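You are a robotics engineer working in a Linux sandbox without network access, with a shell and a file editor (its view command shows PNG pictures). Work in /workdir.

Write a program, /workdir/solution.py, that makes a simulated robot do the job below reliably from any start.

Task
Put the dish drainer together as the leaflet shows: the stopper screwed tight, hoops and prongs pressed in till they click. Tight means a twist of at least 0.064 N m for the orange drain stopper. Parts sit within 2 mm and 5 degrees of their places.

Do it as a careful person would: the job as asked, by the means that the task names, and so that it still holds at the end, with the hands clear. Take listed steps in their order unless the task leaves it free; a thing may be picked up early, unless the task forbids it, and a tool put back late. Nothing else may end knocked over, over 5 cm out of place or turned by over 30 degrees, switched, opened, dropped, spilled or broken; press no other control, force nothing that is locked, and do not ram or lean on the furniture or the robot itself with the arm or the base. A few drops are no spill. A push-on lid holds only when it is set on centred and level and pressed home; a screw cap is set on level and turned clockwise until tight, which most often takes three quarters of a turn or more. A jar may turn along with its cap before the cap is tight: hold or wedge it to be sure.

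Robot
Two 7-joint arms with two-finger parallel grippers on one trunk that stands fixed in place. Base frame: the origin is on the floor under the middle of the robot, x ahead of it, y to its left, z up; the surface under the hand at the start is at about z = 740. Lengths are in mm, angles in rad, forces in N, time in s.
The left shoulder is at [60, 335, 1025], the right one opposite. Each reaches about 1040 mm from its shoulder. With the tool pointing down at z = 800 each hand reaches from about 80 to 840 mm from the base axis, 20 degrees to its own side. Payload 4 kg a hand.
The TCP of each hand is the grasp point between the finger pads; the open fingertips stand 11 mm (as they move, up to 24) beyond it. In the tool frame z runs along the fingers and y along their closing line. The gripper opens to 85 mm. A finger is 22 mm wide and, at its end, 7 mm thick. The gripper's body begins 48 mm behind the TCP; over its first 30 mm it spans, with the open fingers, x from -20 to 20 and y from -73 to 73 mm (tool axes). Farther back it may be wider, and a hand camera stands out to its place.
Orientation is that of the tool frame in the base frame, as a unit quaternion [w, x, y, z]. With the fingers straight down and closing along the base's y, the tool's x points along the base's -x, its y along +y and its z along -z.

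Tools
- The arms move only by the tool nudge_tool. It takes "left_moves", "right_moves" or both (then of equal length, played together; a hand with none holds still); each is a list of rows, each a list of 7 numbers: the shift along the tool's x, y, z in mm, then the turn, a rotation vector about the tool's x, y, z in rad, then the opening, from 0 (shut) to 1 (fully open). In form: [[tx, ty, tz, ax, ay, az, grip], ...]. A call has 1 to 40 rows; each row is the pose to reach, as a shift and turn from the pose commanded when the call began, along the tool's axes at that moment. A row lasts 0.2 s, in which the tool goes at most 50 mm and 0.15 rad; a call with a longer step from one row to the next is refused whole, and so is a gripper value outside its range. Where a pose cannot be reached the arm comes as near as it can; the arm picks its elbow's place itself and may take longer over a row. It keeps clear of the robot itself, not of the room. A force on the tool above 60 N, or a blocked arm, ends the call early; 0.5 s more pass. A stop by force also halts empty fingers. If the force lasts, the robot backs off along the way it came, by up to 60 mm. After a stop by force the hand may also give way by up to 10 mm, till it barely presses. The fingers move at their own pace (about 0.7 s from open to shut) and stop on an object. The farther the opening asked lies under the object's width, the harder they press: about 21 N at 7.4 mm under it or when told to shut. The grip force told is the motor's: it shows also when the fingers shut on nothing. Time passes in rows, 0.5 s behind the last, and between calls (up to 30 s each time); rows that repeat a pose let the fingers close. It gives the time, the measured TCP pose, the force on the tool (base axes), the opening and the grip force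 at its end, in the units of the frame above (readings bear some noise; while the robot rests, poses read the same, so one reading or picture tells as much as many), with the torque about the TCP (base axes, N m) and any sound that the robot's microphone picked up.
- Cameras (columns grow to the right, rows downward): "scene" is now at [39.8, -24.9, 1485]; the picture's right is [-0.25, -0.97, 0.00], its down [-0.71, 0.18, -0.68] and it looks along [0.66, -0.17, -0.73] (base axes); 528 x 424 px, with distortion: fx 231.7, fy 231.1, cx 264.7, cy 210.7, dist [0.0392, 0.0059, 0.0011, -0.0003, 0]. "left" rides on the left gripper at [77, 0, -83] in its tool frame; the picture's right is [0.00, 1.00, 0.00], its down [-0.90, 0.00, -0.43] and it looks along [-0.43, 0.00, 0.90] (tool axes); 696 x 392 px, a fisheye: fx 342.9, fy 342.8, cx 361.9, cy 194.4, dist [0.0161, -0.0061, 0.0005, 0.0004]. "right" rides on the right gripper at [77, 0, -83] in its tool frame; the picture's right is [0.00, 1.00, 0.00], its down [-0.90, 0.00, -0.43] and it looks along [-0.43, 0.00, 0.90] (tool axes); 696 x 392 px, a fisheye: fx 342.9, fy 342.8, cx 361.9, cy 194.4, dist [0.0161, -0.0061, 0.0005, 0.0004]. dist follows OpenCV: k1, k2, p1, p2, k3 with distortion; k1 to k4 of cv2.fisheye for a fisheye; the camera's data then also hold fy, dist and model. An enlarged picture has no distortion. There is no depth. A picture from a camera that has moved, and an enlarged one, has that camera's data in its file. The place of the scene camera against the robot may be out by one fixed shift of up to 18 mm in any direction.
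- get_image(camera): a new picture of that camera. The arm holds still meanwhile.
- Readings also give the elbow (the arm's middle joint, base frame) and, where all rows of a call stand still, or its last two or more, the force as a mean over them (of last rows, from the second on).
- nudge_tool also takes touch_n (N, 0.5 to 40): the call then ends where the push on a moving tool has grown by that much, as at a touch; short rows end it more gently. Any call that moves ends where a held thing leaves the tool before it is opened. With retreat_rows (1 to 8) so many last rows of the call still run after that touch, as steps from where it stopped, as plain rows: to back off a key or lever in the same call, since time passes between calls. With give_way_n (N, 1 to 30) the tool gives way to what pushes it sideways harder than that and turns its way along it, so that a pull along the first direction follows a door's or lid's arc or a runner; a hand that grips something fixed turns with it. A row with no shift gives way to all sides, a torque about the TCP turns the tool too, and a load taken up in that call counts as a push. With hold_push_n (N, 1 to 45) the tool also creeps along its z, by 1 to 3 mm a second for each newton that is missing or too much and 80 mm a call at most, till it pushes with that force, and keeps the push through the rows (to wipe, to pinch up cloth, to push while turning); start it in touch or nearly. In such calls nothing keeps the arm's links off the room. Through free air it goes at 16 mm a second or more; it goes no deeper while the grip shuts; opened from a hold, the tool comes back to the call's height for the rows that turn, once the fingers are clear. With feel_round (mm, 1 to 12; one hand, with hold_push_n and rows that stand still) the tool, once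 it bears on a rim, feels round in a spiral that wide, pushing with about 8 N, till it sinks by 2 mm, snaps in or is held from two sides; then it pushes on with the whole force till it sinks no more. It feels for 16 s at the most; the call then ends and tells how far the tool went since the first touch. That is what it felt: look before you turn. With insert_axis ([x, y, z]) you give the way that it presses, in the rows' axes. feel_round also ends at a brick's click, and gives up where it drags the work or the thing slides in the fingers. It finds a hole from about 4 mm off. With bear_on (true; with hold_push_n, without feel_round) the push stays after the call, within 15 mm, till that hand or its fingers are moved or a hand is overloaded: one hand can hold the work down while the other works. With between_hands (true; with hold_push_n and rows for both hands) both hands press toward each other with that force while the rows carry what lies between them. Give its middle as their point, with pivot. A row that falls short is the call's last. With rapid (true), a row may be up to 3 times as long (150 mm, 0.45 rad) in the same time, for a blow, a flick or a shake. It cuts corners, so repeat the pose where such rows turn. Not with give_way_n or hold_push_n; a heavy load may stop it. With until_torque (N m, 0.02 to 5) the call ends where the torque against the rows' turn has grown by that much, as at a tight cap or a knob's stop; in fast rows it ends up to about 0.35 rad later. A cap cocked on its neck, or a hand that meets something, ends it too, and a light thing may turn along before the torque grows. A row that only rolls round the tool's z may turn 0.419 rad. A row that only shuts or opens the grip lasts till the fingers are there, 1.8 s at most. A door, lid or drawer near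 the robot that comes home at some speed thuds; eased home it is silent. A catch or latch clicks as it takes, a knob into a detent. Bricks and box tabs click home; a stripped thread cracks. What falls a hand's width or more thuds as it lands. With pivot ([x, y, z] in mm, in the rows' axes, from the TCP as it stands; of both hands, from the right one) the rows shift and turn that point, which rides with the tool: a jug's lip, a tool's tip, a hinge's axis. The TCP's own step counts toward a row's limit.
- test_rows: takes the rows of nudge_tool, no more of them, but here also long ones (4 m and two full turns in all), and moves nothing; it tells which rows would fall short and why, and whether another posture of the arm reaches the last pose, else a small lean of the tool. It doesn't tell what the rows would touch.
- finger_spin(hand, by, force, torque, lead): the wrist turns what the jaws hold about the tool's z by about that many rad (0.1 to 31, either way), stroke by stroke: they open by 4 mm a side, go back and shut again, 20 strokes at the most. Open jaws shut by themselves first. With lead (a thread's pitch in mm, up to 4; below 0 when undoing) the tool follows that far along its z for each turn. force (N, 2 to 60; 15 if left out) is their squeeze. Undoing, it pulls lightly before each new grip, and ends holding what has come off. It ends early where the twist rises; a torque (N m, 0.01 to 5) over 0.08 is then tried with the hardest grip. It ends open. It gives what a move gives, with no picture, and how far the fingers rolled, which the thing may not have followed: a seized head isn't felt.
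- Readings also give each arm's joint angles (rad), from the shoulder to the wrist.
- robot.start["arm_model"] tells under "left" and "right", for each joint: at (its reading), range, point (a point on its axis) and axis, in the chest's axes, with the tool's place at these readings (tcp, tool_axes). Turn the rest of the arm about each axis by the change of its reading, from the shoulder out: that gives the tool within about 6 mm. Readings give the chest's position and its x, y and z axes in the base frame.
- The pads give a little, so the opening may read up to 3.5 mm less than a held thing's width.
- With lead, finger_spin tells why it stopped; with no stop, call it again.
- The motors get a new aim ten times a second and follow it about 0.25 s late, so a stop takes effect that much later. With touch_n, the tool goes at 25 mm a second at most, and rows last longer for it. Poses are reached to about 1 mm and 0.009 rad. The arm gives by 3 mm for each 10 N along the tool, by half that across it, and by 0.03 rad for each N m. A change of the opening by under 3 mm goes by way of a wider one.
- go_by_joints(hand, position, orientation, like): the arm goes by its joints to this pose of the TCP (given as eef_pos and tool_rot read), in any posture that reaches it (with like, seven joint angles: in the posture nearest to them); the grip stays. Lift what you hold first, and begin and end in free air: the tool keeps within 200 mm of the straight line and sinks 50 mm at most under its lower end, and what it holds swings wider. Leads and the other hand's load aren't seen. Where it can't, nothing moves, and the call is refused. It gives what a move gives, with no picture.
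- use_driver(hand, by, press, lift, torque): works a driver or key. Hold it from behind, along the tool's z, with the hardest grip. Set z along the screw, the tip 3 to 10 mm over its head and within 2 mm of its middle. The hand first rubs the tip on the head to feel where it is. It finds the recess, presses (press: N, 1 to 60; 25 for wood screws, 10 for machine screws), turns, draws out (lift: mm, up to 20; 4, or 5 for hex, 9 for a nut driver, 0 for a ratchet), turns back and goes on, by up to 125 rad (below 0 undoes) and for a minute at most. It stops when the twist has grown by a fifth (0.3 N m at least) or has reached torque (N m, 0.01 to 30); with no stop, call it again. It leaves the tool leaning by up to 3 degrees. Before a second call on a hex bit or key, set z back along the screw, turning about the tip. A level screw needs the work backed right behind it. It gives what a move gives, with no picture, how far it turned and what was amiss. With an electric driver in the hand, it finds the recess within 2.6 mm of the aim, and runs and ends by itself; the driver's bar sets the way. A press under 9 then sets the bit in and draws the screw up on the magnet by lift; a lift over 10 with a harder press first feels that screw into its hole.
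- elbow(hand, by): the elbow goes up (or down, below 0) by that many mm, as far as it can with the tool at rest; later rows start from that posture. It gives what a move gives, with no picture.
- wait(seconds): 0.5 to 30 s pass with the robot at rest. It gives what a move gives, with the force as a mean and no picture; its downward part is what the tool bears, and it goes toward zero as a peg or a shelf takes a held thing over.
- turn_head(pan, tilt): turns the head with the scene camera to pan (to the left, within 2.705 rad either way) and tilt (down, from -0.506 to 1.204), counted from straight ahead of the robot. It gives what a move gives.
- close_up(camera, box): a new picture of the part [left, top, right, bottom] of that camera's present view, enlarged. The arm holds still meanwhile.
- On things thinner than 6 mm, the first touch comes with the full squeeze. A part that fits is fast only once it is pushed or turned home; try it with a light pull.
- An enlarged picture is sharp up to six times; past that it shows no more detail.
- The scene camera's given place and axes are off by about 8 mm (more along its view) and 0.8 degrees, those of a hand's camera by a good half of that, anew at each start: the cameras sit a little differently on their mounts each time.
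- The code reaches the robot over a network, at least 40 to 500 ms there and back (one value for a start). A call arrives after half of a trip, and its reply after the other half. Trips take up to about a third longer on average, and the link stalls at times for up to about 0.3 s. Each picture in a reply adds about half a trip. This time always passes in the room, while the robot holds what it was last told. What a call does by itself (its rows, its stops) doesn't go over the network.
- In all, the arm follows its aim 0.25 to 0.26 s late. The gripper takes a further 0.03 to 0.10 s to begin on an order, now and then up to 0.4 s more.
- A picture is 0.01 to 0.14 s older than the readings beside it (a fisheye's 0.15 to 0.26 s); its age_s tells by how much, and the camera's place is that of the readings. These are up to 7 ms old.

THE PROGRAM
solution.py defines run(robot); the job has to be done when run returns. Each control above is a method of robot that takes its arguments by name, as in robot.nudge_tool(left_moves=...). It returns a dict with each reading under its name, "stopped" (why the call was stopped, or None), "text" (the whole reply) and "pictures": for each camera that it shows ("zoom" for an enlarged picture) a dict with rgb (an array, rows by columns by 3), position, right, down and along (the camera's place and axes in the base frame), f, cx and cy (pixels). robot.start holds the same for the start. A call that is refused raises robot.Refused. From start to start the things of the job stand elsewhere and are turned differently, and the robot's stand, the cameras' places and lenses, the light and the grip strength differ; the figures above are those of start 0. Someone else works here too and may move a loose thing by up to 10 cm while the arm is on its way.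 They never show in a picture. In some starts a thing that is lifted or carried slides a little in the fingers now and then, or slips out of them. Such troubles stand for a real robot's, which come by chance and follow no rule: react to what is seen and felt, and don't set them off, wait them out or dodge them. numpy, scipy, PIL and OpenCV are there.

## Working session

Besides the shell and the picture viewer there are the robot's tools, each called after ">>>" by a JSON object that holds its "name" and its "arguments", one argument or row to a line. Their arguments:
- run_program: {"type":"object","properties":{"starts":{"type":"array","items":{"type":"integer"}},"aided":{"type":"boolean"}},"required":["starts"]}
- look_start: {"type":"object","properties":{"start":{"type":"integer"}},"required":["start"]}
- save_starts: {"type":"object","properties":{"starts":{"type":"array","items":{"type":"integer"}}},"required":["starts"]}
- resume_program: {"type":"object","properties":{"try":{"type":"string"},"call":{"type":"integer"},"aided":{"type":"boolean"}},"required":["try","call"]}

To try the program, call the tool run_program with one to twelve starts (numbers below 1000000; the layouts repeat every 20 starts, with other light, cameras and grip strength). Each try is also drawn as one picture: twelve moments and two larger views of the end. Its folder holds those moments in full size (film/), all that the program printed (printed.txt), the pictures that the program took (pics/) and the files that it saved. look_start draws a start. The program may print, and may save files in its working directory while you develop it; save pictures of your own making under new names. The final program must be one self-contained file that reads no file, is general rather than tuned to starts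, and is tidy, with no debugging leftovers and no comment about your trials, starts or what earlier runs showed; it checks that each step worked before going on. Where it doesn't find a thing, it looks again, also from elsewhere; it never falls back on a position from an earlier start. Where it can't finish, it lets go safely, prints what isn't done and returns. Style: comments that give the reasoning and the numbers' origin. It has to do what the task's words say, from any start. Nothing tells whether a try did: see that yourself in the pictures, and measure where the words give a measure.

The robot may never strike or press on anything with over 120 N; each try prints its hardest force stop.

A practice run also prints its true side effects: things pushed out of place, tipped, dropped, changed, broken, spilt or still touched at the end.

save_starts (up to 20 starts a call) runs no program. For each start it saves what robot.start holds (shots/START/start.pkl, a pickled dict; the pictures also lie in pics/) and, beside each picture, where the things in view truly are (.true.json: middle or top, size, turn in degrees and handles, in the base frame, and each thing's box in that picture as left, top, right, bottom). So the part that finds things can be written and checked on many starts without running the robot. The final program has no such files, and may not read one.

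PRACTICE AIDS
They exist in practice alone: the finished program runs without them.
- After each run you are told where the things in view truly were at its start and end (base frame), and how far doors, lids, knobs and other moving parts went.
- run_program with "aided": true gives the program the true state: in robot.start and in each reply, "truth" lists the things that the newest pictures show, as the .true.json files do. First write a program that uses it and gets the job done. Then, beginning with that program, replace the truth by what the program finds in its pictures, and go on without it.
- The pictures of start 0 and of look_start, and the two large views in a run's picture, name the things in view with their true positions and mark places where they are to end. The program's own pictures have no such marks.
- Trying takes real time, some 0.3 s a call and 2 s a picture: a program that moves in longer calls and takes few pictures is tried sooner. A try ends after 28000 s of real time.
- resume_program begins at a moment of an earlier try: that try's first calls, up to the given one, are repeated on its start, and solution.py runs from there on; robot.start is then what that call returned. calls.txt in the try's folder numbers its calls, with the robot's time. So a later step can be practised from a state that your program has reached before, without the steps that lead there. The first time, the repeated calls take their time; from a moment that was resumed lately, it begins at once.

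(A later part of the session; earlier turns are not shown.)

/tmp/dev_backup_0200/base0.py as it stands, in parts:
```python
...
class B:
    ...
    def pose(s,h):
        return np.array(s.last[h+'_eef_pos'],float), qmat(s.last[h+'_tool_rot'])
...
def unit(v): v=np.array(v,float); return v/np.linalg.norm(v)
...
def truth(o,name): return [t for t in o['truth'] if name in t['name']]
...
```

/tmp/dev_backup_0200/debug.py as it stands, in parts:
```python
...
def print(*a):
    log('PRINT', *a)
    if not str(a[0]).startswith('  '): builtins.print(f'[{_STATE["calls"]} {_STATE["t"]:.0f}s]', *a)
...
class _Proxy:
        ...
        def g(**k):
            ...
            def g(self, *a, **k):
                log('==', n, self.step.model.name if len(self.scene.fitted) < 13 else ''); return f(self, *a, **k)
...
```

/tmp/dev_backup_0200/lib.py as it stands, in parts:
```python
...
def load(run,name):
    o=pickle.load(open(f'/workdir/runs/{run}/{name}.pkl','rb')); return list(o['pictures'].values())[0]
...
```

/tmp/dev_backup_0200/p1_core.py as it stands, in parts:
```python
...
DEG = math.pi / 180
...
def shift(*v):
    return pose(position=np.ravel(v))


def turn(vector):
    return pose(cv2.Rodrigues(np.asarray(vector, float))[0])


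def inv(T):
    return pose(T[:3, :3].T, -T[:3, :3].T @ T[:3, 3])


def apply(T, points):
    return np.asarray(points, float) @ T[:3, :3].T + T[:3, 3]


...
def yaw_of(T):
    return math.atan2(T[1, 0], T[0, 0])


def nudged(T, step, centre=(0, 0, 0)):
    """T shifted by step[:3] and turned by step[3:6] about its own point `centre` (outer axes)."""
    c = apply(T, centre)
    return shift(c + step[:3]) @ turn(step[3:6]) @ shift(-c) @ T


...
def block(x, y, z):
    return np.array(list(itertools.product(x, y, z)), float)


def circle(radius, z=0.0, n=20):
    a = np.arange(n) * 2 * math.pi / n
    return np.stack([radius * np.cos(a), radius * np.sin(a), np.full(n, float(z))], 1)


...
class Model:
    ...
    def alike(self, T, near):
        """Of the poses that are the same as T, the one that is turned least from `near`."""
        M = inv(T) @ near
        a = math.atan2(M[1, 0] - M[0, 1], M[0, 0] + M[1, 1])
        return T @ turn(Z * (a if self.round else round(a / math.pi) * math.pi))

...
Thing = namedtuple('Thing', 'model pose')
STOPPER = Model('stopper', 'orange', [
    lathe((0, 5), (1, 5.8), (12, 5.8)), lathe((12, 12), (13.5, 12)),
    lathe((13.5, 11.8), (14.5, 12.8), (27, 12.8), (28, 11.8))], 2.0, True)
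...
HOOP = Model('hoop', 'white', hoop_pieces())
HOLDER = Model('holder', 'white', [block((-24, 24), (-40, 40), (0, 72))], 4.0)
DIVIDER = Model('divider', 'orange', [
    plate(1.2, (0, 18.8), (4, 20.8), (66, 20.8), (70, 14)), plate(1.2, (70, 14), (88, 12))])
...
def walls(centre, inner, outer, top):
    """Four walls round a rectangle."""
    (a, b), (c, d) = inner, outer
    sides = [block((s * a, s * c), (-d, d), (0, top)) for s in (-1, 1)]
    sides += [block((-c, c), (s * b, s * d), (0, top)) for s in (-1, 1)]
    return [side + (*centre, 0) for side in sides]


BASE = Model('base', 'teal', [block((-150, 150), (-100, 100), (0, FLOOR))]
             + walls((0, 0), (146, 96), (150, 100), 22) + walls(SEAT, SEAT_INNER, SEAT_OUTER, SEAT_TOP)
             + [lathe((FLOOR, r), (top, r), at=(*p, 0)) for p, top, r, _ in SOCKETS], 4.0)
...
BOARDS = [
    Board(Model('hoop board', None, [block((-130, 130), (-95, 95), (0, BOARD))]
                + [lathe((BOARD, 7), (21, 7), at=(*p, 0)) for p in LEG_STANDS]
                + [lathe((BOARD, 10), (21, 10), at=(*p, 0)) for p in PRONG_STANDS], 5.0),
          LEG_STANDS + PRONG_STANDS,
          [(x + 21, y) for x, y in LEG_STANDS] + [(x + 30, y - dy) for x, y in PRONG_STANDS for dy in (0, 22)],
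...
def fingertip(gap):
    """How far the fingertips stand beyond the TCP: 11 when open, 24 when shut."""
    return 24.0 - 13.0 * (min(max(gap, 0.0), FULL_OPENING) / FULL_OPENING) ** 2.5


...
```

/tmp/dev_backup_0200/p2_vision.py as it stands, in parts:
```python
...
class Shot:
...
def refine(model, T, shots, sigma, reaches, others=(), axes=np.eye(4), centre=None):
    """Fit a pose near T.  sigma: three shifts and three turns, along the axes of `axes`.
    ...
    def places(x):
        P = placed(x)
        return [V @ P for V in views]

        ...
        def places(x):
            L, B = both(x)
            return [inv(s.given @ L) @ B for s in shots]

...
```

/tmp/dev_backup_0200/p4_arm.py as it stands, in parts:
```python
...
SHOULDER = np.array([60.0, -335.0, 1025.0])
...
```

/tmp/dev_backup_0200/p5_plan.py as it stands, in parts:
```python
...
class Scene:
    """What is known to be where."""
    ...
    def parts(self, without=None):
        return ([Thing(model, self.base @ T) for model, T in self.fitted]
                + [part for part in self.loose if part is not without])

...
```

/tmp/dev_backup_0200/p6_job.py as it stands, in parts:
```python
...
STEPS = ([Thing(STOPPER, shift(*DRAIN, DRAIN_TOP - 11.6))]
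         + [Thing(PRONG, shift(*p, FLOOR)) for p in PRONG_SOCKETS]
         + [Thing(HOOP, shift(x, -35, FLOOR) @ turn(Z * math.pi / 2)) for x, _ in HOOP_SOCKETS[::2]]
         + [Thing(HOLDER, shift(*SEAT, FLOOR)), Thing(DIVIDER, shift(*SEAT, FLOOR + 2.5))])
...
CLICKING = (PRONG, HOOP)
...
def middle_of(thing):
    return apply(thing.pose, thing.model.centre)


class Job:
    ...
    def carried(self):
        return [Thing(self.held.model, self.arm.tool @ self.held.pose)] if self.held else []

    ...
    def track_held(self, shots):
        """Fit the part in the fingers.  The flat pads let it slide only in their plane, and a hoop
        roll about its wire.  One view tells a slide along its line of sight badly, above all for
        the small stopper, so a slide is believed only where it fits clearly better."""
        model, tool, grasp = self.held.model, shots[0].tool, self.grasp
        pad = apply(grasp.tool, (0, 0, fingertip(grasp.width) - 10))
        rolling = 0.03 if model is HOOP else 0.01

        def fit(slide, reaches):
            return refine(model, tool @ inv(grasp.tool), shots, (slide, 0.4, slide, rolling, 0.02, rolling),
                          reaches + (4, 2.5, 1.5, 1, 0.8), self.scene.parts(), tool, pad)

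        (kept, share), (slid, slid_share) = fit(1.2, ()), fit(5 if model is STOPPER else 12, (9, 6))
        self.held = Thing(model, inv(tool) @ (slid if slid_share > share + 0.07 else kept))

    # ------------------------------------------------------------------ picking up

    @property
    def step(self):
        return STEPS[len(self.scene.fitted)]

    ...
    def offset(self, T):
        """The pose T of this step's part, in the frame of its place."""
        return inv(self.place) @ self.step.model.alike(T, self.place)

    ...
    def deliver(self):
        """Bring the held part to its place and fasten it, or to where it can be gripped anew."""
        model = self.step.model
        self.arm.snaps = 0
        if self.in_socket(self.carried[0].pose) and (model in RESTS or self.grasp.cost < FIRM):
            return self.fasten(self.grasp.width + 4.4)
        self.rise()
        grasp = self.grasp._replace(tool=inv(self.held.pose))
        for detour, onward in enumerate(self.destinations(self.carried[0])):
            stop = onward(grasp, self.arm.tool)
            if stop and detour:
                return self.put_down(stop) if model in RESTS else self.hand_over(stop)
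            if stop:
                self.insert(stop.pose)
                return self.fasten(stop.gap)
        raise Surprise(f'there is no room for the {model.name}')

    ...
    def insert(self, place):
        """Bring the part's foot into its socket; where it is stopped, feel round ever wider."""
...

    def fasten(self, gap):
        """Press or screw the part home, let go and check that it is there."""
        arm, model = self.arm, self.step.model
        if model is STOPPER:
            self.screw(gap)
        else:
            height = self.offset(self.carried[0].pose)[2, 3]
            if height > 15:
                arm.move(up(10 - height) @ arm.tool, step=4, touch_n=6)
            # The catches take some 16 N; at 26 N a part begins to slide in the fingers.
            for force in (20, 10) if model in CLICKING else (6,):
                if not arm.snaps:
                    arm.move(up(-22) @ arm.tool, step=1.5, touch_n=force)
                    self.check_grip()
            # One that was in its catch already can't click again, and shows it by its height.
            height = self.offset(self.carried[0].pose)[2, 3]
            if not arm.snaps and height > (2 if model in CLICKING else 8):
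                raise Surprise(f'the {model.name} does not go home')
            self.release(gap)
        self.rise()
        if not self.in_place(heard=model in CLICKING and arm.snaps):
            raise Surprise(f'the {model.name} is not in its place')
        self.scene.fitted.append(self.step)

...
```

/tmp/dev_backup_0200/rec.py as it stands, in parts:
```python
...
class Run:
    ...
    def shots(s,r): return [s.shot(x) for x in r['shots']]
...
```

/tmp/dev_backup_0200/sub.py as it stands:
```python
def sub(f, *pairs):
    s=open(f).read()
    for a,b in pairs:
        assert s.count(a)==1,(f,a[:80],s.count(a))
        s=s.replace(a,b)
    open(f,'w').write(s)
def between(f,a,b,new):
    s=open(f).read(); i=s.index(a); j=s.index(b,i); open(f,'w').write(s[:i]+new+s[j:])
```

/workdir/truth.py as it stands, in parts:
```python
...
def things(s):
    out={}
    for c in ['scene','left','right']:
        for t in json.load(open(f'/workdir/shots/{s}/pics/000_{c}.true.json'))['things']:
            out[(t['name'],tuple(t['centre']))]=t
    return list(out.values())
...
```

```bash
cd /workdir/dev && sleep 20; ls -la /tmp/h?.pkl; cat > t51.py <<'EOF'
import pickle,numpy as np,sys,os
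D=sum([pickle.load(open(f,'rb')) for f in ('/tmp/h1.pkl','/tmp/h2.pkl') if os.path.exists(f)],[])
print(len(D),'t',np.mean([d['t'] for d in D]))
for m in ('stopper','prong','hoop','holder','divider'):
    E=[d for d in D if d['model']==m and d['true'] is not None and np.linalg.norm(d['true'])<2.5]
    q=np.array([d['res'][0][1] for d in E]); gain=np.array([max(r[1] for r in d['res'][1:])-d['res'][0][1] for d in E])
    print(m,len(E),'kept q pct',np.percentile(q,[0,5,25,50]).round(2),'gain pct',np.percentile(gain,[50,90,97,100]).round(2))
for d in D:
    kept=d['res'][0]; best=max(d['res'][1:],key=lambda r:r[1]); old=d['res'][1]
    slid=d['true'] is not None and 3<np.linalg.norm(d['true'])<30
    if best[1]>kept[1]+0.07 or slid:
        print(d['run'],d['call'],d['model'],d['n'],'true',None if d['true'] is None else d['true'].round(1),'kept %.2f'%kept[1],'old',old[0].round(1),'%.2f'%old[1],'best',best[0].round(1),'%.2f'%best[1])
EOF
python3 t51.py
```

```text
-rw-r--r-- 1 agent agent 166346 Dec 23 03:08 /tmp/h1.pkl
-rw-r--r-- 1 agent agent 153051 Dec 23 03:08 /tmp/h2.pkl
376 t 0.4381117549760639
stopper 22 kept q pct [0.51 0.52 0.8  0.87] gain pct [0.09 0.18 0.21 0.22]
prong 80 kept q pct [0.61 0.79 0.9  0.95] gain pct [0.01 0.07 0.13 0.15]
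hoop 128 kept q pct [0.75 0.82 0.87 0.9 ] gain pct [0.05 0.11 0.13 0.13]
holder 21 kept q pct [0.9  0.91 0.93 0.94] gain pct [0.01 0.05 0.05 0.06]
divider 23 kept q pct [0.62 0.64 0.75 0.8 ] gain pct [0.09 0.15 0.25 0.26]
017_start62 156 prong 2 true [-0.4 -1.1  5.3] kept 0.67 old [-1.6  0.   4.5] 0.90 best [-1.6  0.   4.5] 0.90
017_start62 160 prong 2 true [-0.2 -1.   5.1] kept 0.62 old [-2.   0.1  4.6] 0.85 best [-2.   0.1  4.6] 0.85
017_start62 264 hoop 2 true [0.  0.7 1.3] kept 0.86 old [-1.6  0.2  2.3] 0.96 best [-1.6  0.2  2.3] 0.96
017_start62 268 hoop 2 true [-0.3  0.7  0.7] kept 0.89 old [-1.5  0.1  2.3] 0.99 best [-1.5  0.1  2.3] 0.99
017_start62 460 stopper 2 true [-0.5  0.3  0.9] kept 0.79 old [-1.1  0.2  1.3] 0.88 best [-2.7  0.2  3.5] 0.97
017_start62 464 stopper 2 true [-0.5  0.1  0.9] kept 0.72 old [-0.8  0.2  0.7] 0.88 best [-2.4 -0.   2.4] 0.92
017_start64 86 stopper 2 true [-0.1 -0.7 -1.2] kept 0.87 old [-0.3 -0.1 -0.3] 0.96 best [-3.   0.   2.8] 1.00
017_start64 90 stopper 2 true [ 0.1 -0.3 -0.8] kept 0.88 old [-1.5 -0.   1.1] 0.97 best [-2.6  0.   2.4] 0.98
017_start64 94 stopper 2 true [-0.1 -0.4 -0.9] kept 0.87 old [-1.2 -0.   0.6] 0.91 best [-2.6 -0.1  2.3] 0.98
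017_start64 195 prong 2 true [ 1.1 -0.3 -0.5] kept 0.79 old [-0.1 -0.4 -0.2] 0.85 best [-2.4 -0.3  5. ] 0.86
017_start64 490 holder 2 true [-0.3 -1.1  3.4] kept 0.94 old [-0.1 -0.4  4. ] 0.95 best [-0.1 -0.4  4.1] 0.95
017_start64 494 holder 2 true [-1.  -0.9  3.8] kept 0.93 old [-0.  -0.4  4. ] 0.95 best [-0.1 -0.4  4.1] 0.97
017_start64 528 divider 2 true [-1.3  0.1 -0.4] kept 0.88 old [-1.2 -0.1  2.8] 0.91 best [-6.5 -0.2 -6.5] 0.99
017_start65 97 stopper 2 true [-0.9 -0.5 -1.4] kept 0.51 old [-0.5 -0.1 -0.2] 0.58 best [-5.2 -0.   7.1] 0.61
017_start65 101 stopper 2 true [-1.  -0.3 -0.6] kept 0.51 old [-0.8  0.   0.3] 0.58 best [-5.3  0.   7.2] 0.59
017_start65 271 hoop 2 true [-1.2  1.   0.2] kept 0.87 old [-1.3 -0.2  1.6] 0.93 best [-1.4 -0.2  1.7] 0.94
017_start65 295 hoop 2 true [-2.1  1.3 -0.3] kept 0.88 old [-1.8  0.4  1.9] 0.95 best [-1.8  0.4  1.9] 0.95
017_start65 353 hoop 2 true [-1.7  0.3  2.3] kept 0.87 old [-1.5 -0.1  3.9] 0.98 best [-1.5 -0.1  3.9] 0.98
017_start65 357 hoop 2 true [-1.1  0.4  2.1] kept 0.88 old [-1.5 -0.1  4. ] 0.98 best [-1.5 -0.1  4. ] 0.98
017_start65 379 hoop 2 true [-2.8  0.2  0.3] kept 0.83 old [-2.4 -0.1  2.4] 0.93 best [-2.7 -0.2  2.7] 0.94
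017_start65 387 hoop 2 true [-2.9  1.   1.1] kept 0.92 old [-2.7 -0.2  2.9] 0.97 best [-2.9 -0.2  3.1] 0.97
017_start68 283 hoop 2 true [-2.2  1.1  0.1] kept 0.85 old [-1.8  0.4  1.9] 0.98 best [-1.8  0.4  1.9] 0.98
017_start68 287 hoop 2 true [-2.8  0.5  0.1] kept 0.85 old [-2.   0.5  2.3] 0.95 best [-2.   0.5  2.3] 0.95
017_start68 306 hoop 2 true [-2.1 -0.3 -1. ] kept 0.85 old [-1.3 -0.6  1.8] 0.93 best [-1.8 -0.7  2.4] 0.95
017_start68 355 hoop 2 true [-1.7  0.5 -1. ] kept 0.88 old [-1.4 -0.3  2.1] 0.97 best [-1.5 -0.3  2.3] 0.98
017_start68 382 hoop 2 true [-1.8 -0.5 -0.1] kept 0.83 old [-1.8 -0.7  2.6] 0.95 best [-1.8 -0.7  2.6] 0.95
017_start68 390 hoop 2 true [-2.  -0.8 -0.4] kept 0.87 old [-1.6 -0.8  2.3] 0.95 best [-1.8 -0.8  2.6] 0.97
017_start68 394 hoop 2 true [-1.3 -0.  -0.4] kept 0.87 old [-1.6 -0.8  2.3] 0.96 best [-1.6 -0.8  2.3] 0.96
017_start68 417 hoop 2 true [-1.9  0.5 -0.7] kept 0.85 old [-1.9 -0.2  2.6] 0.94 best [-1.9 -0.2  2.6] 0.94
017_start68 421 hoop 2 true [-1.7 -0.1 -0.4] kept 0.87 old [-1.5 -0.2  2.2] 0.97 best [-1.5 -0.2  2.2] 0.97
017_start68 499 divider 2 true [-0.8  1.2  0.2] kept 0.84 old [ 1.  -0.1 -1.6] 0.83 best [-5.9 -0.2 -6.6] 0.92
017_start68 506 divider 2 true [-0.4  1.2  0.6] kept 0.85 old [ 1.2 -0.1 -1.7] 0.84 best [-5.7 -0.1 -6.5] 0.94
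017_start72 105 stopper 2 true [ 0.6  1.  -0.1] kept 0.89 old [ 0.3 -0.  -0.7] 0.94 best [-3.3 -0.   3.1] 1.00
017_start72 212 prong 2 true [ 0.1 -1.2  0.2] kept 0.83 old [-0.  -0.5  0.2] 0.96 best [-3.2 -0.5  7. ] 0.97
017_start72 216 prong 2 true [-0.  -0.7  0.5] kept 0.72 old [-0.6 -0.3  1.4] 0.75 best [-1.6 -0.3  4.9] 0.87
017_start72 284 hoop 2 true [-1.1  1.4 -0.3] kept 0.87 old [-1.3  0.   2.1] 0.94 best [-1.3  0.   2.1] 0.95
017_start72 308 hoop 2 true [-0.9  0.7  0.7] kept 0.89 old [-1.  -0.4  1.8] 0.98 best [-1.  -0.4  1.8] 0.98
017_start72 333 hoop 2 true [-1.4  0.3 -0.2] kept 0.91 old [-1.2 -0.1  1.8] 0.99 best [-1.2 -0.1  1.8] 0.99
017_start72 340 hoop 2 true [-1.   0.6  0.3] kept 0.90 old [-1.3 -0.1  1.9] 0.98 best [-1.3 -0.1  1.9] 0.98
017_start72 366 hoop 2 true [-0.9  0.6  0.7] kept 0.89 old [-1.3 -0.3  2.5] 0.99 best [-1.3 -0.3  2.5] 0.99
017_start72 370 hoop 2 true [-0.9  0.6  0.2] kept 0.90 old [-1.4 -0.1  2.5] 0.99 best [-1.4 -0.1  2.5] 0.99
017_start72 398 hoop 2 true [-0.7  1.2  0.4] kept 0.90 old [-1.6 -0.1  2.4] 0.99 best [-1.6 -0.1  2.4] 0.99
017_start72 402 hoop 2 true [-1.2  0.8  0.4] kept 0.89 old [-1.7 -0.1  2.4] 0.98 best [-1.7 -0.1  2.4] 0.98
017_start72 426 hoop 2 true [-1.9  0.7  0.5] kept 0.89 old [-1.7 -0.1  2.4] 0.96 best [-1.8 -0.1  2.5] 0.96
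017_start72 430 hoop 2 true [-0.9  0.6  0.7] kept 0.87 old [-1.6 -0.1  2.5] 0.98 best [-1.6 -0.1  2.5] 0.98
017_start72 434 hoop 2 true [-1.9  0.9  0.6] kept 0.89 old [-1.7 -0.2  2.6] 0.98 best [-1.7 -0.2  2.6] 0.98
017_start72 505 divider 2 true [-0.5 -0.4  0. ] kept 0.81 old [-0.6 -0.2  0.9] 0.82 best [-6.  -0.2 -6.5] 0.93
017_start72 509 divider 2 true [-1.   0.2  0.6] kept 0.80 old [-0.3 -0.2  0.4] 0.80 best [-6.2 -0.2 -6.7] 0.92
017_start78 134 stopper 2 true [ 0.8 -0.3  0.6] kept 0.66 old [-0.2 -0.1  0.2] 0.67 best [-4.3 -0.1  7.8] 0.88
017_start78 252 prong 2 true [ 0.  -0.2  1.6] kept 0.85 old [0.2 0.2 0.3] 0.85 best [-2.9  0.3  6.1] 0.98
017_start78 256 prong 2 true [-1.1 -0.1  1.2] kept 0.84 old [0.4 0.1 0.1] 0.88 best [-2.6  0.3  6.3] 0.96
017_start78 274 prong 2 true [-0.7 -0.3  1. ] kept 0.86 old [-0.7  0.2  0.5] 0.82 best [-2.   0.2  4.5] 0.98
017_start78 303 prong 2 true [-0.6 -0.2  0.9] kept 0.85 old [0.3 0.2 0.2] 0.84 best [-1.5  0.2  4.3] 0.98
017_start78 325 hoop 2 true [-0.   0.7 -3.3] kept 0.97 old [-1.8  0.4 -1.5] 0.95 best [-2.   0.4 -1.3] 0.96
017_start78 360 hoop 2 true [ 0.4 -0.2  1.2] kept 0.89 old [-1.7  0.3  2.3] 0.99 best [-1.7  0.3  2.3] 0.99
017_start78 362 hoop 2 true [ 0.4 -0.2  1.1] kept 0.90 old [-1.7  0.3  2.2] 0.99 best [-1.7  0.3  2.2] 0.99
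017_start78 393 hoop 2 true [-0.2 -0.9  0.8] kept 0.88 old [-1.6 -0.4  1.9] 0.99 best [-1.6 -0.4  1.9] 0.99
017_start78 400 hoop 2 true [-0.2 -0.9  1.1] kept 0.89 old [-1.7 -0.3  1.9] 0.99 best [-1.7 -0.3  1.9] 0.99
017_start78 426 hoop 2 true [-0.3  0.3  1.3] kept 0.82 old [-1.9  0.2  2.6] 0.94 best [-1.9  0.2  2.6] 0.94
017_start78 430 hoop 2 true [-0.6  0.3  1.3] kept 0.90 old [-1.8  0.2  2.7] 0.98 best [-1.8  0.2  2.7] 0.98
017_start78 525 hoop 2 true [0.4 0.5 0.7] kept 0.90 old [-1.6  0.5  2.3] 0.97 best [-1.6  0.5  2.3] 0.97
017_start78 529 hoop 2 true [-0.1  0.6  0.8] kept 0.85 old [-1.5  0.4  2.4] 0.98 best [-1.6  0.4  2.4] 0.98
017_start78 591 holder 2 true [-0.9  0.4  7.7] kept 0.35 old [-0.1  0.1  6.7] 0.94 best [-0.2  0.1  6.8] 0.96
017_start78 595 holder 2 true [-1.7 -0.1  7.3] kept 0.33 old [-0.1 -0.   6.7] 0.96 best [-0.1  0.   6.7] 0.97
017_start78 631 divider 2 true [-0.4  0.9  0.1] kept 0.62 old [-1.8  0.6 -0.5] 0.84 best [-6.9  0.6 -7. ] 0.88
017_start78 635 divider 2 true [0.5 1.5 0. ] kept 0.64 old [ 0.2  0.  -0.4] 0.64 best [-6.5  0.7 -6.9] 0.89
017_start80 90 stopper 2 true [-0.3 -0.6  0.8] kept 0.84 old [-1.  -0.2  0.4] 0.86 best [-2.4 -0.   1.7] 0.99
017_start80 249 prong 2 true [-0.8 -0.1  0.4] kept 0.85 old [-1.2  0.   2.5] 0.93 best [-2.1  0.   3.6] 0.94
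017_start80 276 hoop 2 true [-1.   0.3 -0. ] kept 0.80 old [-2.1  0.2  2.1] 0.93 best [-2.5  0.2  2.4] 0.93
017_start80 302 hoop 2 true [-1.  -0.   0.8] kept 0.83 old [-2.4 -0.6  2.2] 0.96 best [-2.4 -0.6  2.3] 0.96
017_start80 333 hoop 2 true [-1.2  0.9  1. ] kept 0.86 old [-1.6 -0.   2.1] 0.94 best [ 2.7 -0.8 -1.3] 0.95
017_start80 335 hoop 2 true [-1.2  0.9  1. ] kept 0.89 old [-1.6 -0.   2.1] 0.95 best [ 2.5 -0.8 -1. ] 0.96
017_start80 337 hoop 2 true [-1.1  0.9  1. ] kept 0.89 old [-1.5 -0.   2.2] 0.94 best [ 2.6 -0.8 -1.1] 0.97
017_start80 356 hoop 2 true [-1.1  0.1  0.7] kept 0.80 old [-1.6 -0.5  2.2] 0.93 best [-1.6 -0.5  2.2] 0.93
019_start207 344 hoop 2 true None kept 0.84 old [-2.1  0.5  2.9] 0.92 best [-2.1  0.6  3. ] 0.93
019_start207 348 hoop 2 true None kept 0.84 old [-1.8  0.5 -3.7] 0.98 best [-1.8  0.5 -3.7] 0.98
019_start207 352 hoop 2 true None kept 0.82 old [-1.8  0.4 -3.7] 0.98 best [-1.8  0.4 -3.7] 0.98
019_start207 377 hoop 2 true None kept 0.87 old [-2.  -0.6  3.3] 0.97 best [-2.  -0.6  3.3] 0.97
019_start207 381 hoop 2 true None kept 0.89 old [-1.7 -0.6  3. ] 0.98 best [-1.7 -0.6  3. ] 0.98
019_start207 402 hoop 2 true None kept 0.83 old [-0.6  0.2 -2.6] 0.86 best [-1.8  0.3  2.4] 0.92
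019_start207 406 hoop 2 true None kept 0.87 old [-1.6  0.3  2.3] 0.97 best [-1.6  0.3  2.3] 0.97
019_start207 411 hoop 2 true None kept 0.89 old [-1.5  0.3  2.2] 0.96 best [-1.5  0.3  2.2] 0.96
019_start207 519 hoop 2 true None kept 0.62 old [-3.8  0.2  1.6] 0.81 best [-3.8  0.2  1.6] 0.81
019_start207 579 hoop 2 true None kept 0.46 old [-7.7  0.2 -4.3] 0.88 best [-7.1  0.1 -5.1] 0.91
019_start207 583 hoop 2 true None kept 0.39 old [  4.7   0.2 -11.2] 0.52 best [-7.4 -0.1 -4.2] 0.93
019_start207 588 hoop 2 true None kept 0.41 old [-7.5 -0.  -4.2] 0.93 best [-7.3 -0.1 -4.3] 0.95
019_start207 592 hoop 2 true None kept 0.47 old [  4.7   0.4 -11.3] 0.65 best [-7.4 -0.1 -4.3] 0.92
019_start207 602 hoop 2 true None kept 0.50 old [ 3.1 -0.1 -7.4] 0.47 best [-8.1  0.8 -6.5] 0.98
019_start207 606 hoop 2 true None kept 0.55 old [  4.2   0.4 -12.6] 0.44 best [-8.4  0.7 -6.1] 0.98
019_start207 776 hoop 2 true None kept 0.72 old [-3.1  0.1  0.4] 0.75 best [-3.4  0.1  0.5] 0.80
019_start210 102 stopper 2 true None kept 0.91 old [-0.4 -0.1  1.1] 0.92 best [-1.7  0.   2.4] 1.00
019_start210 205 prong 2 true None kept 0.74 old [-0.  -0.2  3. ] 0.93 best [-2.3 -0.1  5.8] 0.95
019_start210 209 prong 2 true None kept 0.68 old [-0.  -0.1  2.3] 0.76 best [-1.2 -0.   5.3] 0.89
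019_start210 255 prong 2 true None kept 0.85 old [-0.3 -0.1  2.5] 0.96 best [-0.3 -0.1  2.5] 0.96
019_start210 259 prong 2 true None kept 0.79 old [ 0.5 -0.1  0.5] 0.91 best [-2.6  0.   6.7] 0.91
019_start210 261 prong 2 true None kept 0.79 old [ 0.4 -0.1  0.7] 0.90 best [-1.3 -0.   4.9] 0.93
019_start210 284 hoop 2 true None kept 0.71 old [-2.5 -0.4 -4.3] 0.93 best [-2.3 -0.4 -4.4] 0.94
019_start210 288 hoop 2 true None kept 0.74 old [-2.4 -0.4 -4.4] 0.95 best [-2.3 -0.4 -4.6] 0.96
019_start210 312 hoop 2 true None kept 0.84 old [-2.5  0.   2.9] 0.97 best [-2.5  0.   2.9] 0.97
019_start210 316 hoop 2 true None kept 0.86 old [-2.2  0.1  2.6] 0.98 best [-2.2  0.1  2.6] 0.98
019_start210 336 hoop 2 true None kept 0.84 old [-0.6  0.4  2.3] 0.98 best [-0.6  0.4  2.3] 0.98
019_start210 340 hoop 2 true None kept 0.86 old [-0.4  0.5  2.2] 0.98 best [-0.5  0.5  2.3] 0.98
019_start210 362 hoop 2 true None kept 0.87 old [-0.5  0.6  2.3] 0.97 best [-0.5  0.6  2.3] 0.97
019_start210 366 hoop 2 true None kept 0.88 old [-0.3  0.7  2.1] 0.97 best [-0.3  0.7  2.1] 0.97
019_start210 373 hoop 2 true None kept 0.87 old [-0.3  0.3  2.1] 0.97 best [-0.3  0.3  2.1] 0.97
019_start210 395 hoop 2 true None kept 0.85 old [-2.3 -0.7  2.7] 0.95 best [-2.3 -0.7  2.7] 0.97
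019_start210 399 hoop 2 true None kept 0.87 old [-2.  -0.7  2.4] 0.99 best [-2.  -0.7  2.4] 0.99
019_start210 424 hoop 2 true None kept 0.74 old [-1.7 -0.2 -7.8] 0.99 best [-1.6 -0.2 -7.9] 0.99
019_start210 429 hoop 2 true None kept 0.79 old [-1.6 -0.3 -7.8] 0.98 best [-1.9 -0.2 -7.6] 0.99
019_start210 610 divider 2 true None kept 0.70 old [-1.9  0.1  2.1] 0.75 best [-6.4  0.1 -6.4] 0.83
019_start210 614 divider 2 true None kept 0.61 old [-1.5 -0.2  1.8] 0.60 best [-6.7  0.1 -6.5] 0.80
019_start210 621 divider 2 true None kept 0.61 old [-2.3 -0.1  2.6] 0.59 best [-6.5  0.2 -6.4] 0.79
018_start67 178 hoop 2 true [-2.4  0.5 -0.5] kept 0.75 old [-2.6  0.3  0.3] 0.86 best [-3.2  0.4  0.6] 0.88
018_start70 252 hoop 2 true [-0.5  0.6  2. ] kept 0.76 old [-2.2  0.3  0.8] 0.87 best [-2.2  0.3  0.8] 0.87
018_start70 285 hoop 2 true [-0.1  0.4 -8. ] kept 0.66 old [-0.9  0.2 -6.4] 0.89 best [-0.9  0.2 -6.4] 0.89
018_start70 289 hoop 2 true [-1.3  0.3 -7.2] kept 0.75 old [-1.2  0.2 -6.1] 0.91 best [-0.8  0.2 -7.1] 0.92
018_start70 404 hoop 2 true [-2.6  0.   1.3] kept 0.65 old [-3.4  0.1  0.7] 0.74 best [-3.4  0.1  0.7] 0.74
018_start70 433 hoop 2 true [ 0.1 -0.9 -4.5] kept 0.79 old [-1.2  0.2 -3.8] 0.95 best [-1.   0.1 -4. ] 0.96
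018_start70 437 hoop 2 true [ 0.6 -0.3 -5.1] kept 0.81 old [-1.1  0.1 -3.7] 0.95 best [-1.1  0.1 -3.7] 0.95
018_start73 98 stopper 2 true [-0.5 -0.7  0.5] kept 0.86 old [-0.3 -0.1 -0.1] 0.89 best [-2.5  0.   2.2] 0.97
018_start73 368 hoop 2 true [-2.5  0.9  0.8] kept 0.85 old [-2.6 -0.2  1.8] 0.98 best [-0.7 -0.1 -5.9] 0.99
018_start73 372 hoop 2 true [-2.1  1.1 -0.2] kept 0.88 old [-2.3 -0.3  1.9] 0.97 best [-2.3 -0.3  1.9] 0.97
018_start73 472 divider 2 true [0.7 0.9 0.4] kept 0.76 old [-1.7 -0.3  1.9] 0.79 best [-6.8 -0.2 -6.9] 0.91
018_start73 476 divider 2 true [0.7 0.3 0.2] kept 0.78 old [-0.5 -0.3  0.7] 0.80 best [-6.4 -0.2 -6.7] 0.89
018_start74 105 stopper 2 true [-1.3 -0.1 -0.5] kept 0.87 old [-0.7  0.  -0.2] 1.00 best [-0.7  0.  -0.2] 1.00
018_start74 357 hoop 2 true [-1.  -1.3 -0.6] kept 0.82 old [-1.7 -0.1  2.5] 0.91 best [-1.7 -0.1  2.5] 0.91
018_start74 361 hoop 2 true [-0.8 -1.2  0.1] kept 0.86 old [-1.6 -0.1  2.3] 0.98 best [-1.6 -0.1  2.3] 0.98
018_start74 381 hoop 2 true [-0.8 -1.1 -0.8] kept 0.84 old [-1.6  0.3  2.4] 0.94 best [-1.6  0.3  2.4] 0.94
018_start74 385 hoop 2 true [-0.6  0.  -0.8] kept 0.90 old [-1.4  0.3  2.2] 0.98 best [-1.7  0.4  2.5] 0.99
018_start74 404 hoop 2 true [-0.9 -0.5 -0.3] kept 0.85 old [-1.6  0.1  2.5] 0.94 best [-1.9  0.1  2.7] 0.96
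018_start74 487 divider 2 true [-1.3 -0.3  0.7] kept 0.70 old [-0.9 -0.1  1.4] 0.71 best [-5.5 -0.1 -6.2] 0.80
018_start75 282 hoop 2 true [-1.2  1.3  0.4] kept 0.88 old [-1.5 -0.2  2.6] 0.95 best [-1.5 -0.2  2.6] 0.95
018_start75 286 hoop 2 true [-1.1  1.1  0.3] kept 0.90 old [-1.3 -0.2  2.3] 0.99 best [-1.3 -0.2  2.3] 0.99
018_start75 305 hoop 2 true [-1.   1.1  0. ] kept 0.87 old [-1.5 -0.3  1.7] 0.96 best [-1.5 -0.3  1.7] 0.96
018_start75 329 hoop 2 true [-0.4  1.4  0.1] kept 0.86 old [-1.6  0.3  1.9] 0.97 best [-1.6  0.3  1.9] 0.97
018_start75 333 hoop 2 true [-1.2  1.4 -0.3] kept 0.89 old [-1.6  0.3  2. ] 0.99 best [-1.6  0.3  2. ] 0.99
018_start75 423 hoop 2 true [-0.8 -1.1  1.2] kept 0.87 old [-1.6 -0.3  2.6] 0.93 best [ 0.4  0.1 -6. ] 0.95
018_start75 501 divider 2 true [1.4 0.3 0.3] kept 0.74 old [-0.1 -0.5 -4.6] 0.75 best [-6.  -0.5 -7.1] 0.88
018_start75 505 divider 2 true [ 0.9 -0.3  0.3] kept 0.78 old [ 1.6 -0.4 -3.4] 0.77 best [-6.1 -0.6 -7.3] 0.88
016_start60 143 hoop 2 true [-0.7  0.4  0. ] kept 0.85 old [-1.7 -0.   2.4] 0.98 best [-1.7 -0.   2.4] 0.98
016_start60 310 prong 2 true [-0.2  0.1  3.4] kept 0.70 old [ 0.9 -0.2  2.2] 0.95 best [ 2.2 -0.2  0.7] 0.95
016_start60 314 prong 2 true [-0.8  0.6  3.4] kept 0.72 old [ 1.2 -0.2  1.4] 0.83 best [ 2.2 -0.2  0.5] 0.92
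016_start61 149 hoop 2 true [-1.1 -0.5  5.2] kept 0.82 old [-2.1 -0.8  6.3] 0.94 best [-2.1 -0.8  6.3] 0.94
016_start61 153 hoop 2 true [-1.3 -1.3  4.8] kept 0.79 old [-1.6 -0.9  6. ] 0.92 best [-1.8 -0.9  6.2] 0.95
016_start61 266 prong 2 true [-0.5  0.3  3.2] kept 0.96 old [-1.2 -0.   2.2] 0.88 best [-1.2 -0.   2.2] 0.88
016_start61 309 prong 2 true [-0.6 -0.6  3.4] kept 0.95 old [-1.2 -0.1  2.2] 0.92 best [-1.2 -0.1  2.2] 0.92
016_start61 366 prong 2 true [ 0.  -0.1  3.2] kept 0.96 old [-1.4 -0.1  2.3] 0.88 best [-2.2 -0.2  3.1] 0.89
016_start61 395 prong 2 true [ 0.1 -0.5  3.4] kept 0.94 old [-1.2 -0.1  2.2] 0.92 best [-1.2 -0.1  2.2] 0.92
016_start61 410 prong 2 true [-0.7 -0.2  3.3] kept 0.94 old [-1.2 -0.1  2.3] 0.90 best [-1.2 -0.1  2.3] 0.90
```

```bash
cd /workdir && cat truth.py; python3 truth.py | head -12 | cut -c1-260; cat dev/t40.py | head -40; for f in runs/01[5-9]_*/log.txt; do awk -v f=$f '/== fasten (prong|hoop)/{n++; on=1; s=0} /== insert/{ins=1} on&&/snap/{s=1} /== in_place|PRINT/{if(on&&!s)print f,$0; on=0} END{}' $f; done | cut -c1-150
```

```text
import json,glob
def things(s):
    out={}
    for c in ['scene','left','right']:
        for t in json.load(open(f'/workdir/shots/{s}/pics/000_{c}.true.json'))['things']:
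            out[(t['name'],tuple(t['centre']))]=t
    return list(out.values())
if __name__=='__main__':
  import pickle
  for s in range(20):
    T=things(s)
    d=pickle.load(open(f'shots/{s}/start.pkl','rb'))
    print('---',s,d['left_eef_pos'],d['right_eef_pos'])
    seen={}
    for t in T:
        seen.setdefault(t['name'],[]).append(t)
    for n,l in seen.items():
        t=l[0]
        print('  ',len(l),n,t['centre'],t.get('size'),t.get('yaw'),t.get('tilt'))
--- 0 [502.2, 207.3, 1043.2] [425.5, -174.2, 1059.0]
   1 teal drainer base [699.0, -230.0, 751.0] [300.0, 200.0, 22.0] 67.0 0
   1 white cutlery holder [752.0, -514.0, 781.0] [48.0, 80.0, 72.0] 131.0 7
   1 orange cutlery divider [562.0, -495.0, 793.0] [42.0, 2.0, 88.0] -88.0 0
   6 white plate hoop [612.0, 213.0, 791.0] [11.0, 91.0, 84.0] -85.0 0
   4 orange glass prong [518.0, 191.0, 797.0] [17.0, 17.0, 96.0] 95.0 0
   1 orange drain stopper [489.0, -401.0, 754.0] [25.0, 25.0, 28.0] 13.0 0
   1 hoop board [585.0, 106.0, 750.0] [260.0, 190.0, 21.0] -85.0 0
   1 dish cloth [566.0, 444.0, 740.0] None None None
--- 1 [476.8, 260.4, 1068.8] [441.1, -129.9, 1061.1]
   1 teal drainer base [587.0, -243.0, 751.0] [300.0, 200.0, 22.0] 83.0 0
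   1 white cutlery holder [368.0, -366.0, 776.0] [48.0, 80.0, 72.0] -65.0 0
from rec import *
R=Run('016_start60')
f=[r for r in R.finds('holder') if len(r['shots'])==3][0]
T=f['found'][0]
sc=Scene(); sc.base=[r['base'] for r in R.rec if 'base' in r][0]
sc.loose=others(f)
pts=sc.points()
places=turnings(HOLDER,sc.base@STEPS[11].pose)
for g in GRASPS[HOLDER][:400]:
    if g.cost>0.7: break
    p=best_stop(sc,HOLDER,turnings(HOLDER,T),pts,PICK_GAPS,g,np.eye(4))
    d=best_stop(sc,HOLDER,places,pts,DROP_GAPS,g,np.eye(4))
    print('%.2f'%g.cost,np.round(g.tool[:3,3]),p and round(p.cost,2),d and round(d.cost,2))
runs/016_start60/log.txt [ 320  535.4] == in_place prong
runs/017_start64/log.txt [ 203  420.8] == in_place prong
runs/017_start64/log.txt [ 385  768.5] == in_place hoop
runs/017_start65/log.txt [ 186  365.2] == in_place prong
runs/017_start65/log.txt [ 209  399.1] == in_place prong
runs/017_start65/log.txt [ 231  432.4] == in_place prong
runs/017_start65/log.txt [ 256  471.6] == in_place prong
runs/017_start65/log.txt [ 280  506.7] == in_place hoop
runs/017_start65/log.txt [ 309  546.6] == in_place hoop
runs/017_start65/log.txt [ 391  667.3] == in_place hoop
runs/017_start68/log.txt [ 196  373.5] == in_place prong
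runs/017_start68/log.txt [ 318  554.6] == in_place hoop
runs/017_start68/log.txt [ 340  589.2] == in_place hoop
runs/017_start68/log.txt [ 367  628.0] == in_place hoop
runs/017_start72/log.txt [ 220  523.7] == in_place prong
runs/017_start72/log.txt [ 242  567.3] == in_place prong
runs/017_start78/log.txt [ 237  504.4] == in_place prong
runs/017_start78/log.txt [ 260  537.6] == in_place prong
runs/017_start78/log.txt [ 405  776.5] == in_place hoop
runs/017_start78/log.txt [ 434  835.6] == in_place hoop
runs/017_start80/log.txt [ 175  340.2] == in_place prong
runs/018_start67/log.txt [ 217  391.0] == in_place hoop
runs/018_start71/log.txt [ 229  413.1] == in_place prong
runs/018_start71/log.txt [ 387  695.2] == in_place prong
runs/018_start73/log.txt [ 230  417.2] == in_place prong
runs/018_start73/log.txt [ 253  450.8] == in_place prong
runs/018_start73/log.txt [ 276  488.5] == in_place hoop
runs/018_start73/log.txt [ 327  562.1] == in_place hoop
runs/018_start73/log.txt [ 352  598.0] == in_place hoop
runs/018_start73/log.txt [ 399  669.4] == in_place hoop
runs/018_start74/log.txt [ 268  499.1] == in_place prong
runs/018_start74/log.txt [ 319  577.6] == in_place hoop
runs/018_start74/log.txt [ 365  648.5] == in_place hoop
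runs/018_start75/log.txt [ 266  462.8] == in_place prong
runs/018_start75/log.txt [ 314  529.4] == in_place hoop
runs/018_start75/log.txt [ 373  611.6] == in_place hoop
runs/018_start75/log.txt [ 404  649.8] == in_place hoop
runs/018_start75/log.txt [ 427  683.6] == in_place hoop
runs/019_start200/log.txt [ 201  398.5] == in_place prong
runs/019_start200/log.txt [ 346  637.0] == in_place hoop
runs/019_start202/log.txt [ 182  354.0] == in_place prong
runs/019_start202/log.txt [ 206  390.0] == in_place prong
runs/019_start202/log.txt [ 339  591.3] == in_place hoop
runs/019_start202/log.txt [ 386  668.5] == in_place hoop
runs/019_start206/log.txt [ 211  394.9] == in_place prong
runs/019_start206/log.txt [ 309  546.7] == in_place hoop
runs/019_start206/log.txt [ 332  582.8] == in_place hoop
runs/019_start206/log.txt [ 358  620.3] == in_place hoop
runs/019_start206/log.txt [ 407  696.8] == in_place hoop
runs/019_start207/log.txt [ 205  403.6] == in_place prong
runs/019_start207/log.txt [ 229  442.1] == in_place prong
runs/019_start207/log.txt [ 251  479.4] == in_place prong
runs/019_start207/log.txt [ 613 1103.2] == in_place hoop
runs/019_start210/log.txt [ 190  418.5] == in_place prong
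runs/019_start210/log.txt [ 267  555.2] == in_place prong
runs/019_start211/log.txt [ 195  375.5] == in_place prong
runs/019_start211/log.txt [ 217  408.7] == in_place prong
runs/019_start211/log.txt [ 265  483.6] == in_place prong
runs/019_start211/log.txt [ 316  558.1] == in_place hoop
runs/019_start216/log.txt [ 265  475.5] == in_place prong
runs/019_start216/log.txt [ 289  510.3] == in_place prong
runs/019_start216/log.txt [ 385  657.4] == in_place hoop
runs/019_start216/log.txt [ 411  695.3] == in_place hoop
```

```bash
cd /workdir && for f in runs/01[5-9]_*/log.txt; do awk -v f=$f '/== insert (prong|hoop)/{on=1; s=0} on&&/snap/{s=1} /== in_place/{if(on){print (s?"snap":"NONE " f " " $0)}; on=0}' $f; done | sort | uniq -c | cut -c1-150; grep -n -A14 "== insert prong" runs/019_start200/log.txt | grep nudge | cut -c1-330 | sed -n 5,9p
```

```text
      1 NONE runs/019_start207/log.txt [ 613 1103.2] == in_place hoop
    238 snap
161-[ 175  353.1]      nudge 2 {'touch_n': 8} R [594.2, -312.8, 851.4] tilt 0.8 yaw -55.5 F [-0.3, -0.2, -0.6] gap 13.2 q [-0.2, 0.8, -0.4, 1.4, 0.3, 1.0, 1.9]  
162-[ 176  357.0]      nudge 16 {'touch_n': 4} R [594.3, -311.2, 830.8] tilt 0.4 yaw -55.4 F [-1.0, 0.2, 2.4] gap 13.2 q [-0.2, 0.8, -0.4, 1.5, 0.4, 1.0, 1.9]  
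164-[ 177  359.5]      nudge 16 {'touch_n': 20} R [594.1, -311.2, 829.8] tilt 0.4 yaw -55.4 F [-1.2, -0.3, 0.4] gap 13.2 q [-0.2, 0.8, -0.4, 1.5, 0.4, 0.9, 1.9] stopped in row 9: TOUCH; the commanded pose now lies on the row's line, as far along as the tool got ['heard: snap']
181-[ 190  381.4]      nudge 11  R [626.1, -244.2, 953.2] tilt 0.3 yaw -55.5 F [0.2, 0.5, 0.2] gap 13.1 q [-0.1, 0.7, -0.4, 1.1, 0.3, 1.3, 1.8]  
185-[ 194  387.9]      nudge 5 {'touch_n': 8} R [627.5, -242.9, 857.6] tilt 0.3 yaw -55.5 F [-0.5, 0.3, -0.1] gap 13.1 q [-0.1, 0.8, -0.4, 1.3, 0.3, 1.1, 1.8]  
```

```bash
cd /workdir/dev && python3 - <<'EOF'
from sub import *
sub('p6_job.py',
('''        roll about its wire.  One view tells a slide along its line of sight badly, above all for
        the small stopper, so a slide is believed only where it fits clearly better."""
        model, tool, grasp = self.held.model, shots[0].tool, self.grasp
        pad = apply(grasp.tool, (0, 0, fingertip(grasp.width) - 10))
        rolling = 0.03 if model is HOOP else 0.01

        def fit(slide, reaches):
            return refine(model, tool @ inv(grasp.tool), shots, (slide, 0.4, slide, rolling, 0.02, rolling),
                          reaches + (4, 2.5, 1.5, 1, 0.8), self.scene.parts(), tool, pad)

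        (kept, share), (slid, slid_share) = fit(1.2, ()), fit(5 if model is STOPPER else 12, (9, 6))
        self.held = Thing(model, inv(tool) @ (slid if slid_share > share + 0.07 else kept))
''','''        roll about its wire.  One view tells a slide along its line of sight badly, above all for
        the small stopper, so a slide is believed only where it fits clearly better."""
        model, tool, gripped = self.held.model, shots[0].tool, inv(self.grasp.tool)
        pad = apply(self.grasp.tool, (0, 0, fingertip(self.grasp.width) - 10))
        rolling = 0.03 if model is HOOP else 0.01

        def fit(start, slide, reaches, doubt):
            T, share = refine(model, tool @ start, shots, (slide, 0.4, slide, rolling, 0.02, rolling),
                              reaches + (4, 2.5, 1.5, 1, 0.8), self.scene.parts(), tool, pad)
            return share - doubt, inv(tool) @ T

        fits = [fit(gripped, 1.2, (), 0), fit(gripped, 5 if model is STOPPER else 12, (9, 6), 0.07)]
        # A slide by more than a slender part's thickness can lead the fit astray: start all round.
        if model in CLICKING and max(share for share, _ in fits) < 0.7:
            starts = [self.held.pose] + [shift(x, 0, z) @ gripped for x, z, _ in circle(9, n=8)]
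            fits += [fit(start, 4, (5,), 0.22) for start in starts]
        self.held = Thing(model, max(fits, key=lambda fit: fit[0])[1])
'''),
('''            return self.fasten(self.grasp.width + 4.4)
''','''            return self.fasten(self.grasp.width + 4.4, found_there=True)
'''),
('''    def fasten(self, gap):
''','''    def fasten(self, gap, found_there=False):
'''),
('''            # One that was in its catch already can't click again, and shows it by its height.
            height = self.offset(self.carried[0].pose)[2, 3]
            if not arm.snaps and height > (2 if model in CLICKING else 8):
''','''            # A part must click, unless it was found in its catch already; then its height tells.
            allowed = 8 if model not in CLICKING else 2 if found_there else -math.inf
            if not arm.snaps and self.offset(self.carried[0].pose)[2, 3] > allowed:
'''))
EOF
cat > dropsim.py <<'EOF'
"""own drop simulation with own models: rest poses of dropped parts"""
from rec import *
import mujoco, sys
sys.path.insert(0,'/workdir'); import truth
def layout(s):
    T=truth.things(s); g=lambda n:[t for t in T if t['name']==n]
    P=lambda t,z:shift(t['centre'][0],t['centre'][1],z)@turn(Z*t['yaw']*DEG)
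    base=P(g('teal drainer base')[0],740)
    hoops=g('white plate hoop'); pr=g('orange glass prong'); dv=g('orange cutlery divider')[0]
    c=np.mean([t['centre'] for t in hoops],0); hb=shift(c[0],c[1],740)@turn(Z*hoops[0]['yaw']*DEG)@shift(0,-36,0)
    fb=P(dv,740)@shift(35,60,0)
    loose=[Thing(m,hb@p) for m,p in BOARDS[0].places]+[Thing(DIVIDER,fb@BOARDS[1].places[0].pose)]
    h=g('white cutlery holder')[0]; st=g('orange drain stopper')[0]
    loose+=[Thing(HOLDER,P(h,740 if h['centre'][2]<779 else 749)),Thing(STOPPER,P(st,740 if st['centre'][2]<758 else 749))]
    return base,[Thing(BOARDS[0].model,hb),Thing(BOARDS[1].model,fb)],loose
def scene_at(s,k):
    sc=Scene(); sc.base,sc.obstacles,loose=layout(s)
    loose.sort(key=lambda p:np.linalg.norm(middle_of(p)-SHOULDER))
    for step in STEPS[:k+1]:
        part=[p for p in loose if p.model is step.model][0]; loose=[p for p in loose if p is not part]
    sc.fitted=STEPS[:k]; sc.loose=loose
    return sc,part
def pieces(m):
    return walls((0,0),(21.5,37.5),(24,40),72)+[block((-24,24),(-40,40),(0,2.5))] if m is HOLDER else m.pieces
def mj(sc,model):
    assets=[];n=[0]
    def geoms(m,T):
        out=''
        for p in pieces(m):
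            v=apply(T,p)/1000; n[0]+=1
            assets.append(f'<mesh name="m{n[0]}" vertex="{" ".join("%.5f"%x for x in v.ravel())}"/>'); out+=f'<geom type="mesh" mesh="m{n[0]}"/>'
        return out
    world=''.join(geoms(m,T) for m,T in [Thing(BASE,sc.base),*sc.obstacles,*sc.parts()])
    body=geoms(model,np.eye(4))
    return mujoco.MjModel.from_xml_string(f'<mujoco><option timestep="0.001" cone="elliptic"><flag multiccd="enable"/></option><default><geom friction="0.6 0.002 0.0003" condim="6" solref="0.004 1" density="1000"/></default><asset>{"".join(assets)}</asset><worldbody><geom type="plane" size="3 3 1" pos="0 0 0.74"/>{world}<body><freejoint/>{body}</body></worldbody></mujoco>')
def drop(M,T,v,w):
    d=mujoco.MjData(M); q=Rotation.from_matrix(T[:3,:3]).as_quat(); d.qpos[:]=np.r_[T[:3,3]/1000,q[3],q[:3]]; d.qvel[:]=np.r_[v/1000,w]
    for i in range(40):
        mujoco.mj_step(M,d,100)
        if i>5 and np.abs(d.qvel[:3]).max()<0.002 and np.abs(d.qvel[3:]).max()<0.05: break
    q=d.qpos[3:]; return pose(Rotation.from_quat(np.r_[q[1:],q[0]]).as_matrix(),d.qpos[:3]*1000)
if __name__=='__main__':
    rng=np.random.default_rng(1); out=[]
    for s in range(20):
        for k in range(13):
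            sc,part=scene_at(s,k); M=mj(sc,part.model); goal=part.model.alike(sc.base@STEPS[k].pose,part.pose)
            for j in range(2 if 0<k<11 else 5):
                u=rng.uniform(-0.1,1.05); way=(goal-part.pose)[:3,3]*(1,1,0); c=np.clip(u,0,1)
                T=shift(c*way)@part.pose@turn(Z*c*yaw_of(inv(part.pose)@goal)); T[2,3]=740+(128 if u==c else rng.uniform(40,128))
                T=nudged(T,np.r_[0,0,0,rng.normal(0,0.03,3)],part.model.centre)
                out.append((s,k,drop(M,T,unit(way)*rng.uniform(0,150)*(u==c),rng.normal(0,0.5,3))))
    pickle.dump(out,open('/workdir/dev/drops.pkl','wb')); print(len(out))
EOF
export OMP_NUM_THREADS=1 OPENBLAS_NUM_THREADS=1; time python3 dropsim.py
```

```text
700
real	0m22.230s
user	0m21.941s
sys	0m0.338s
```

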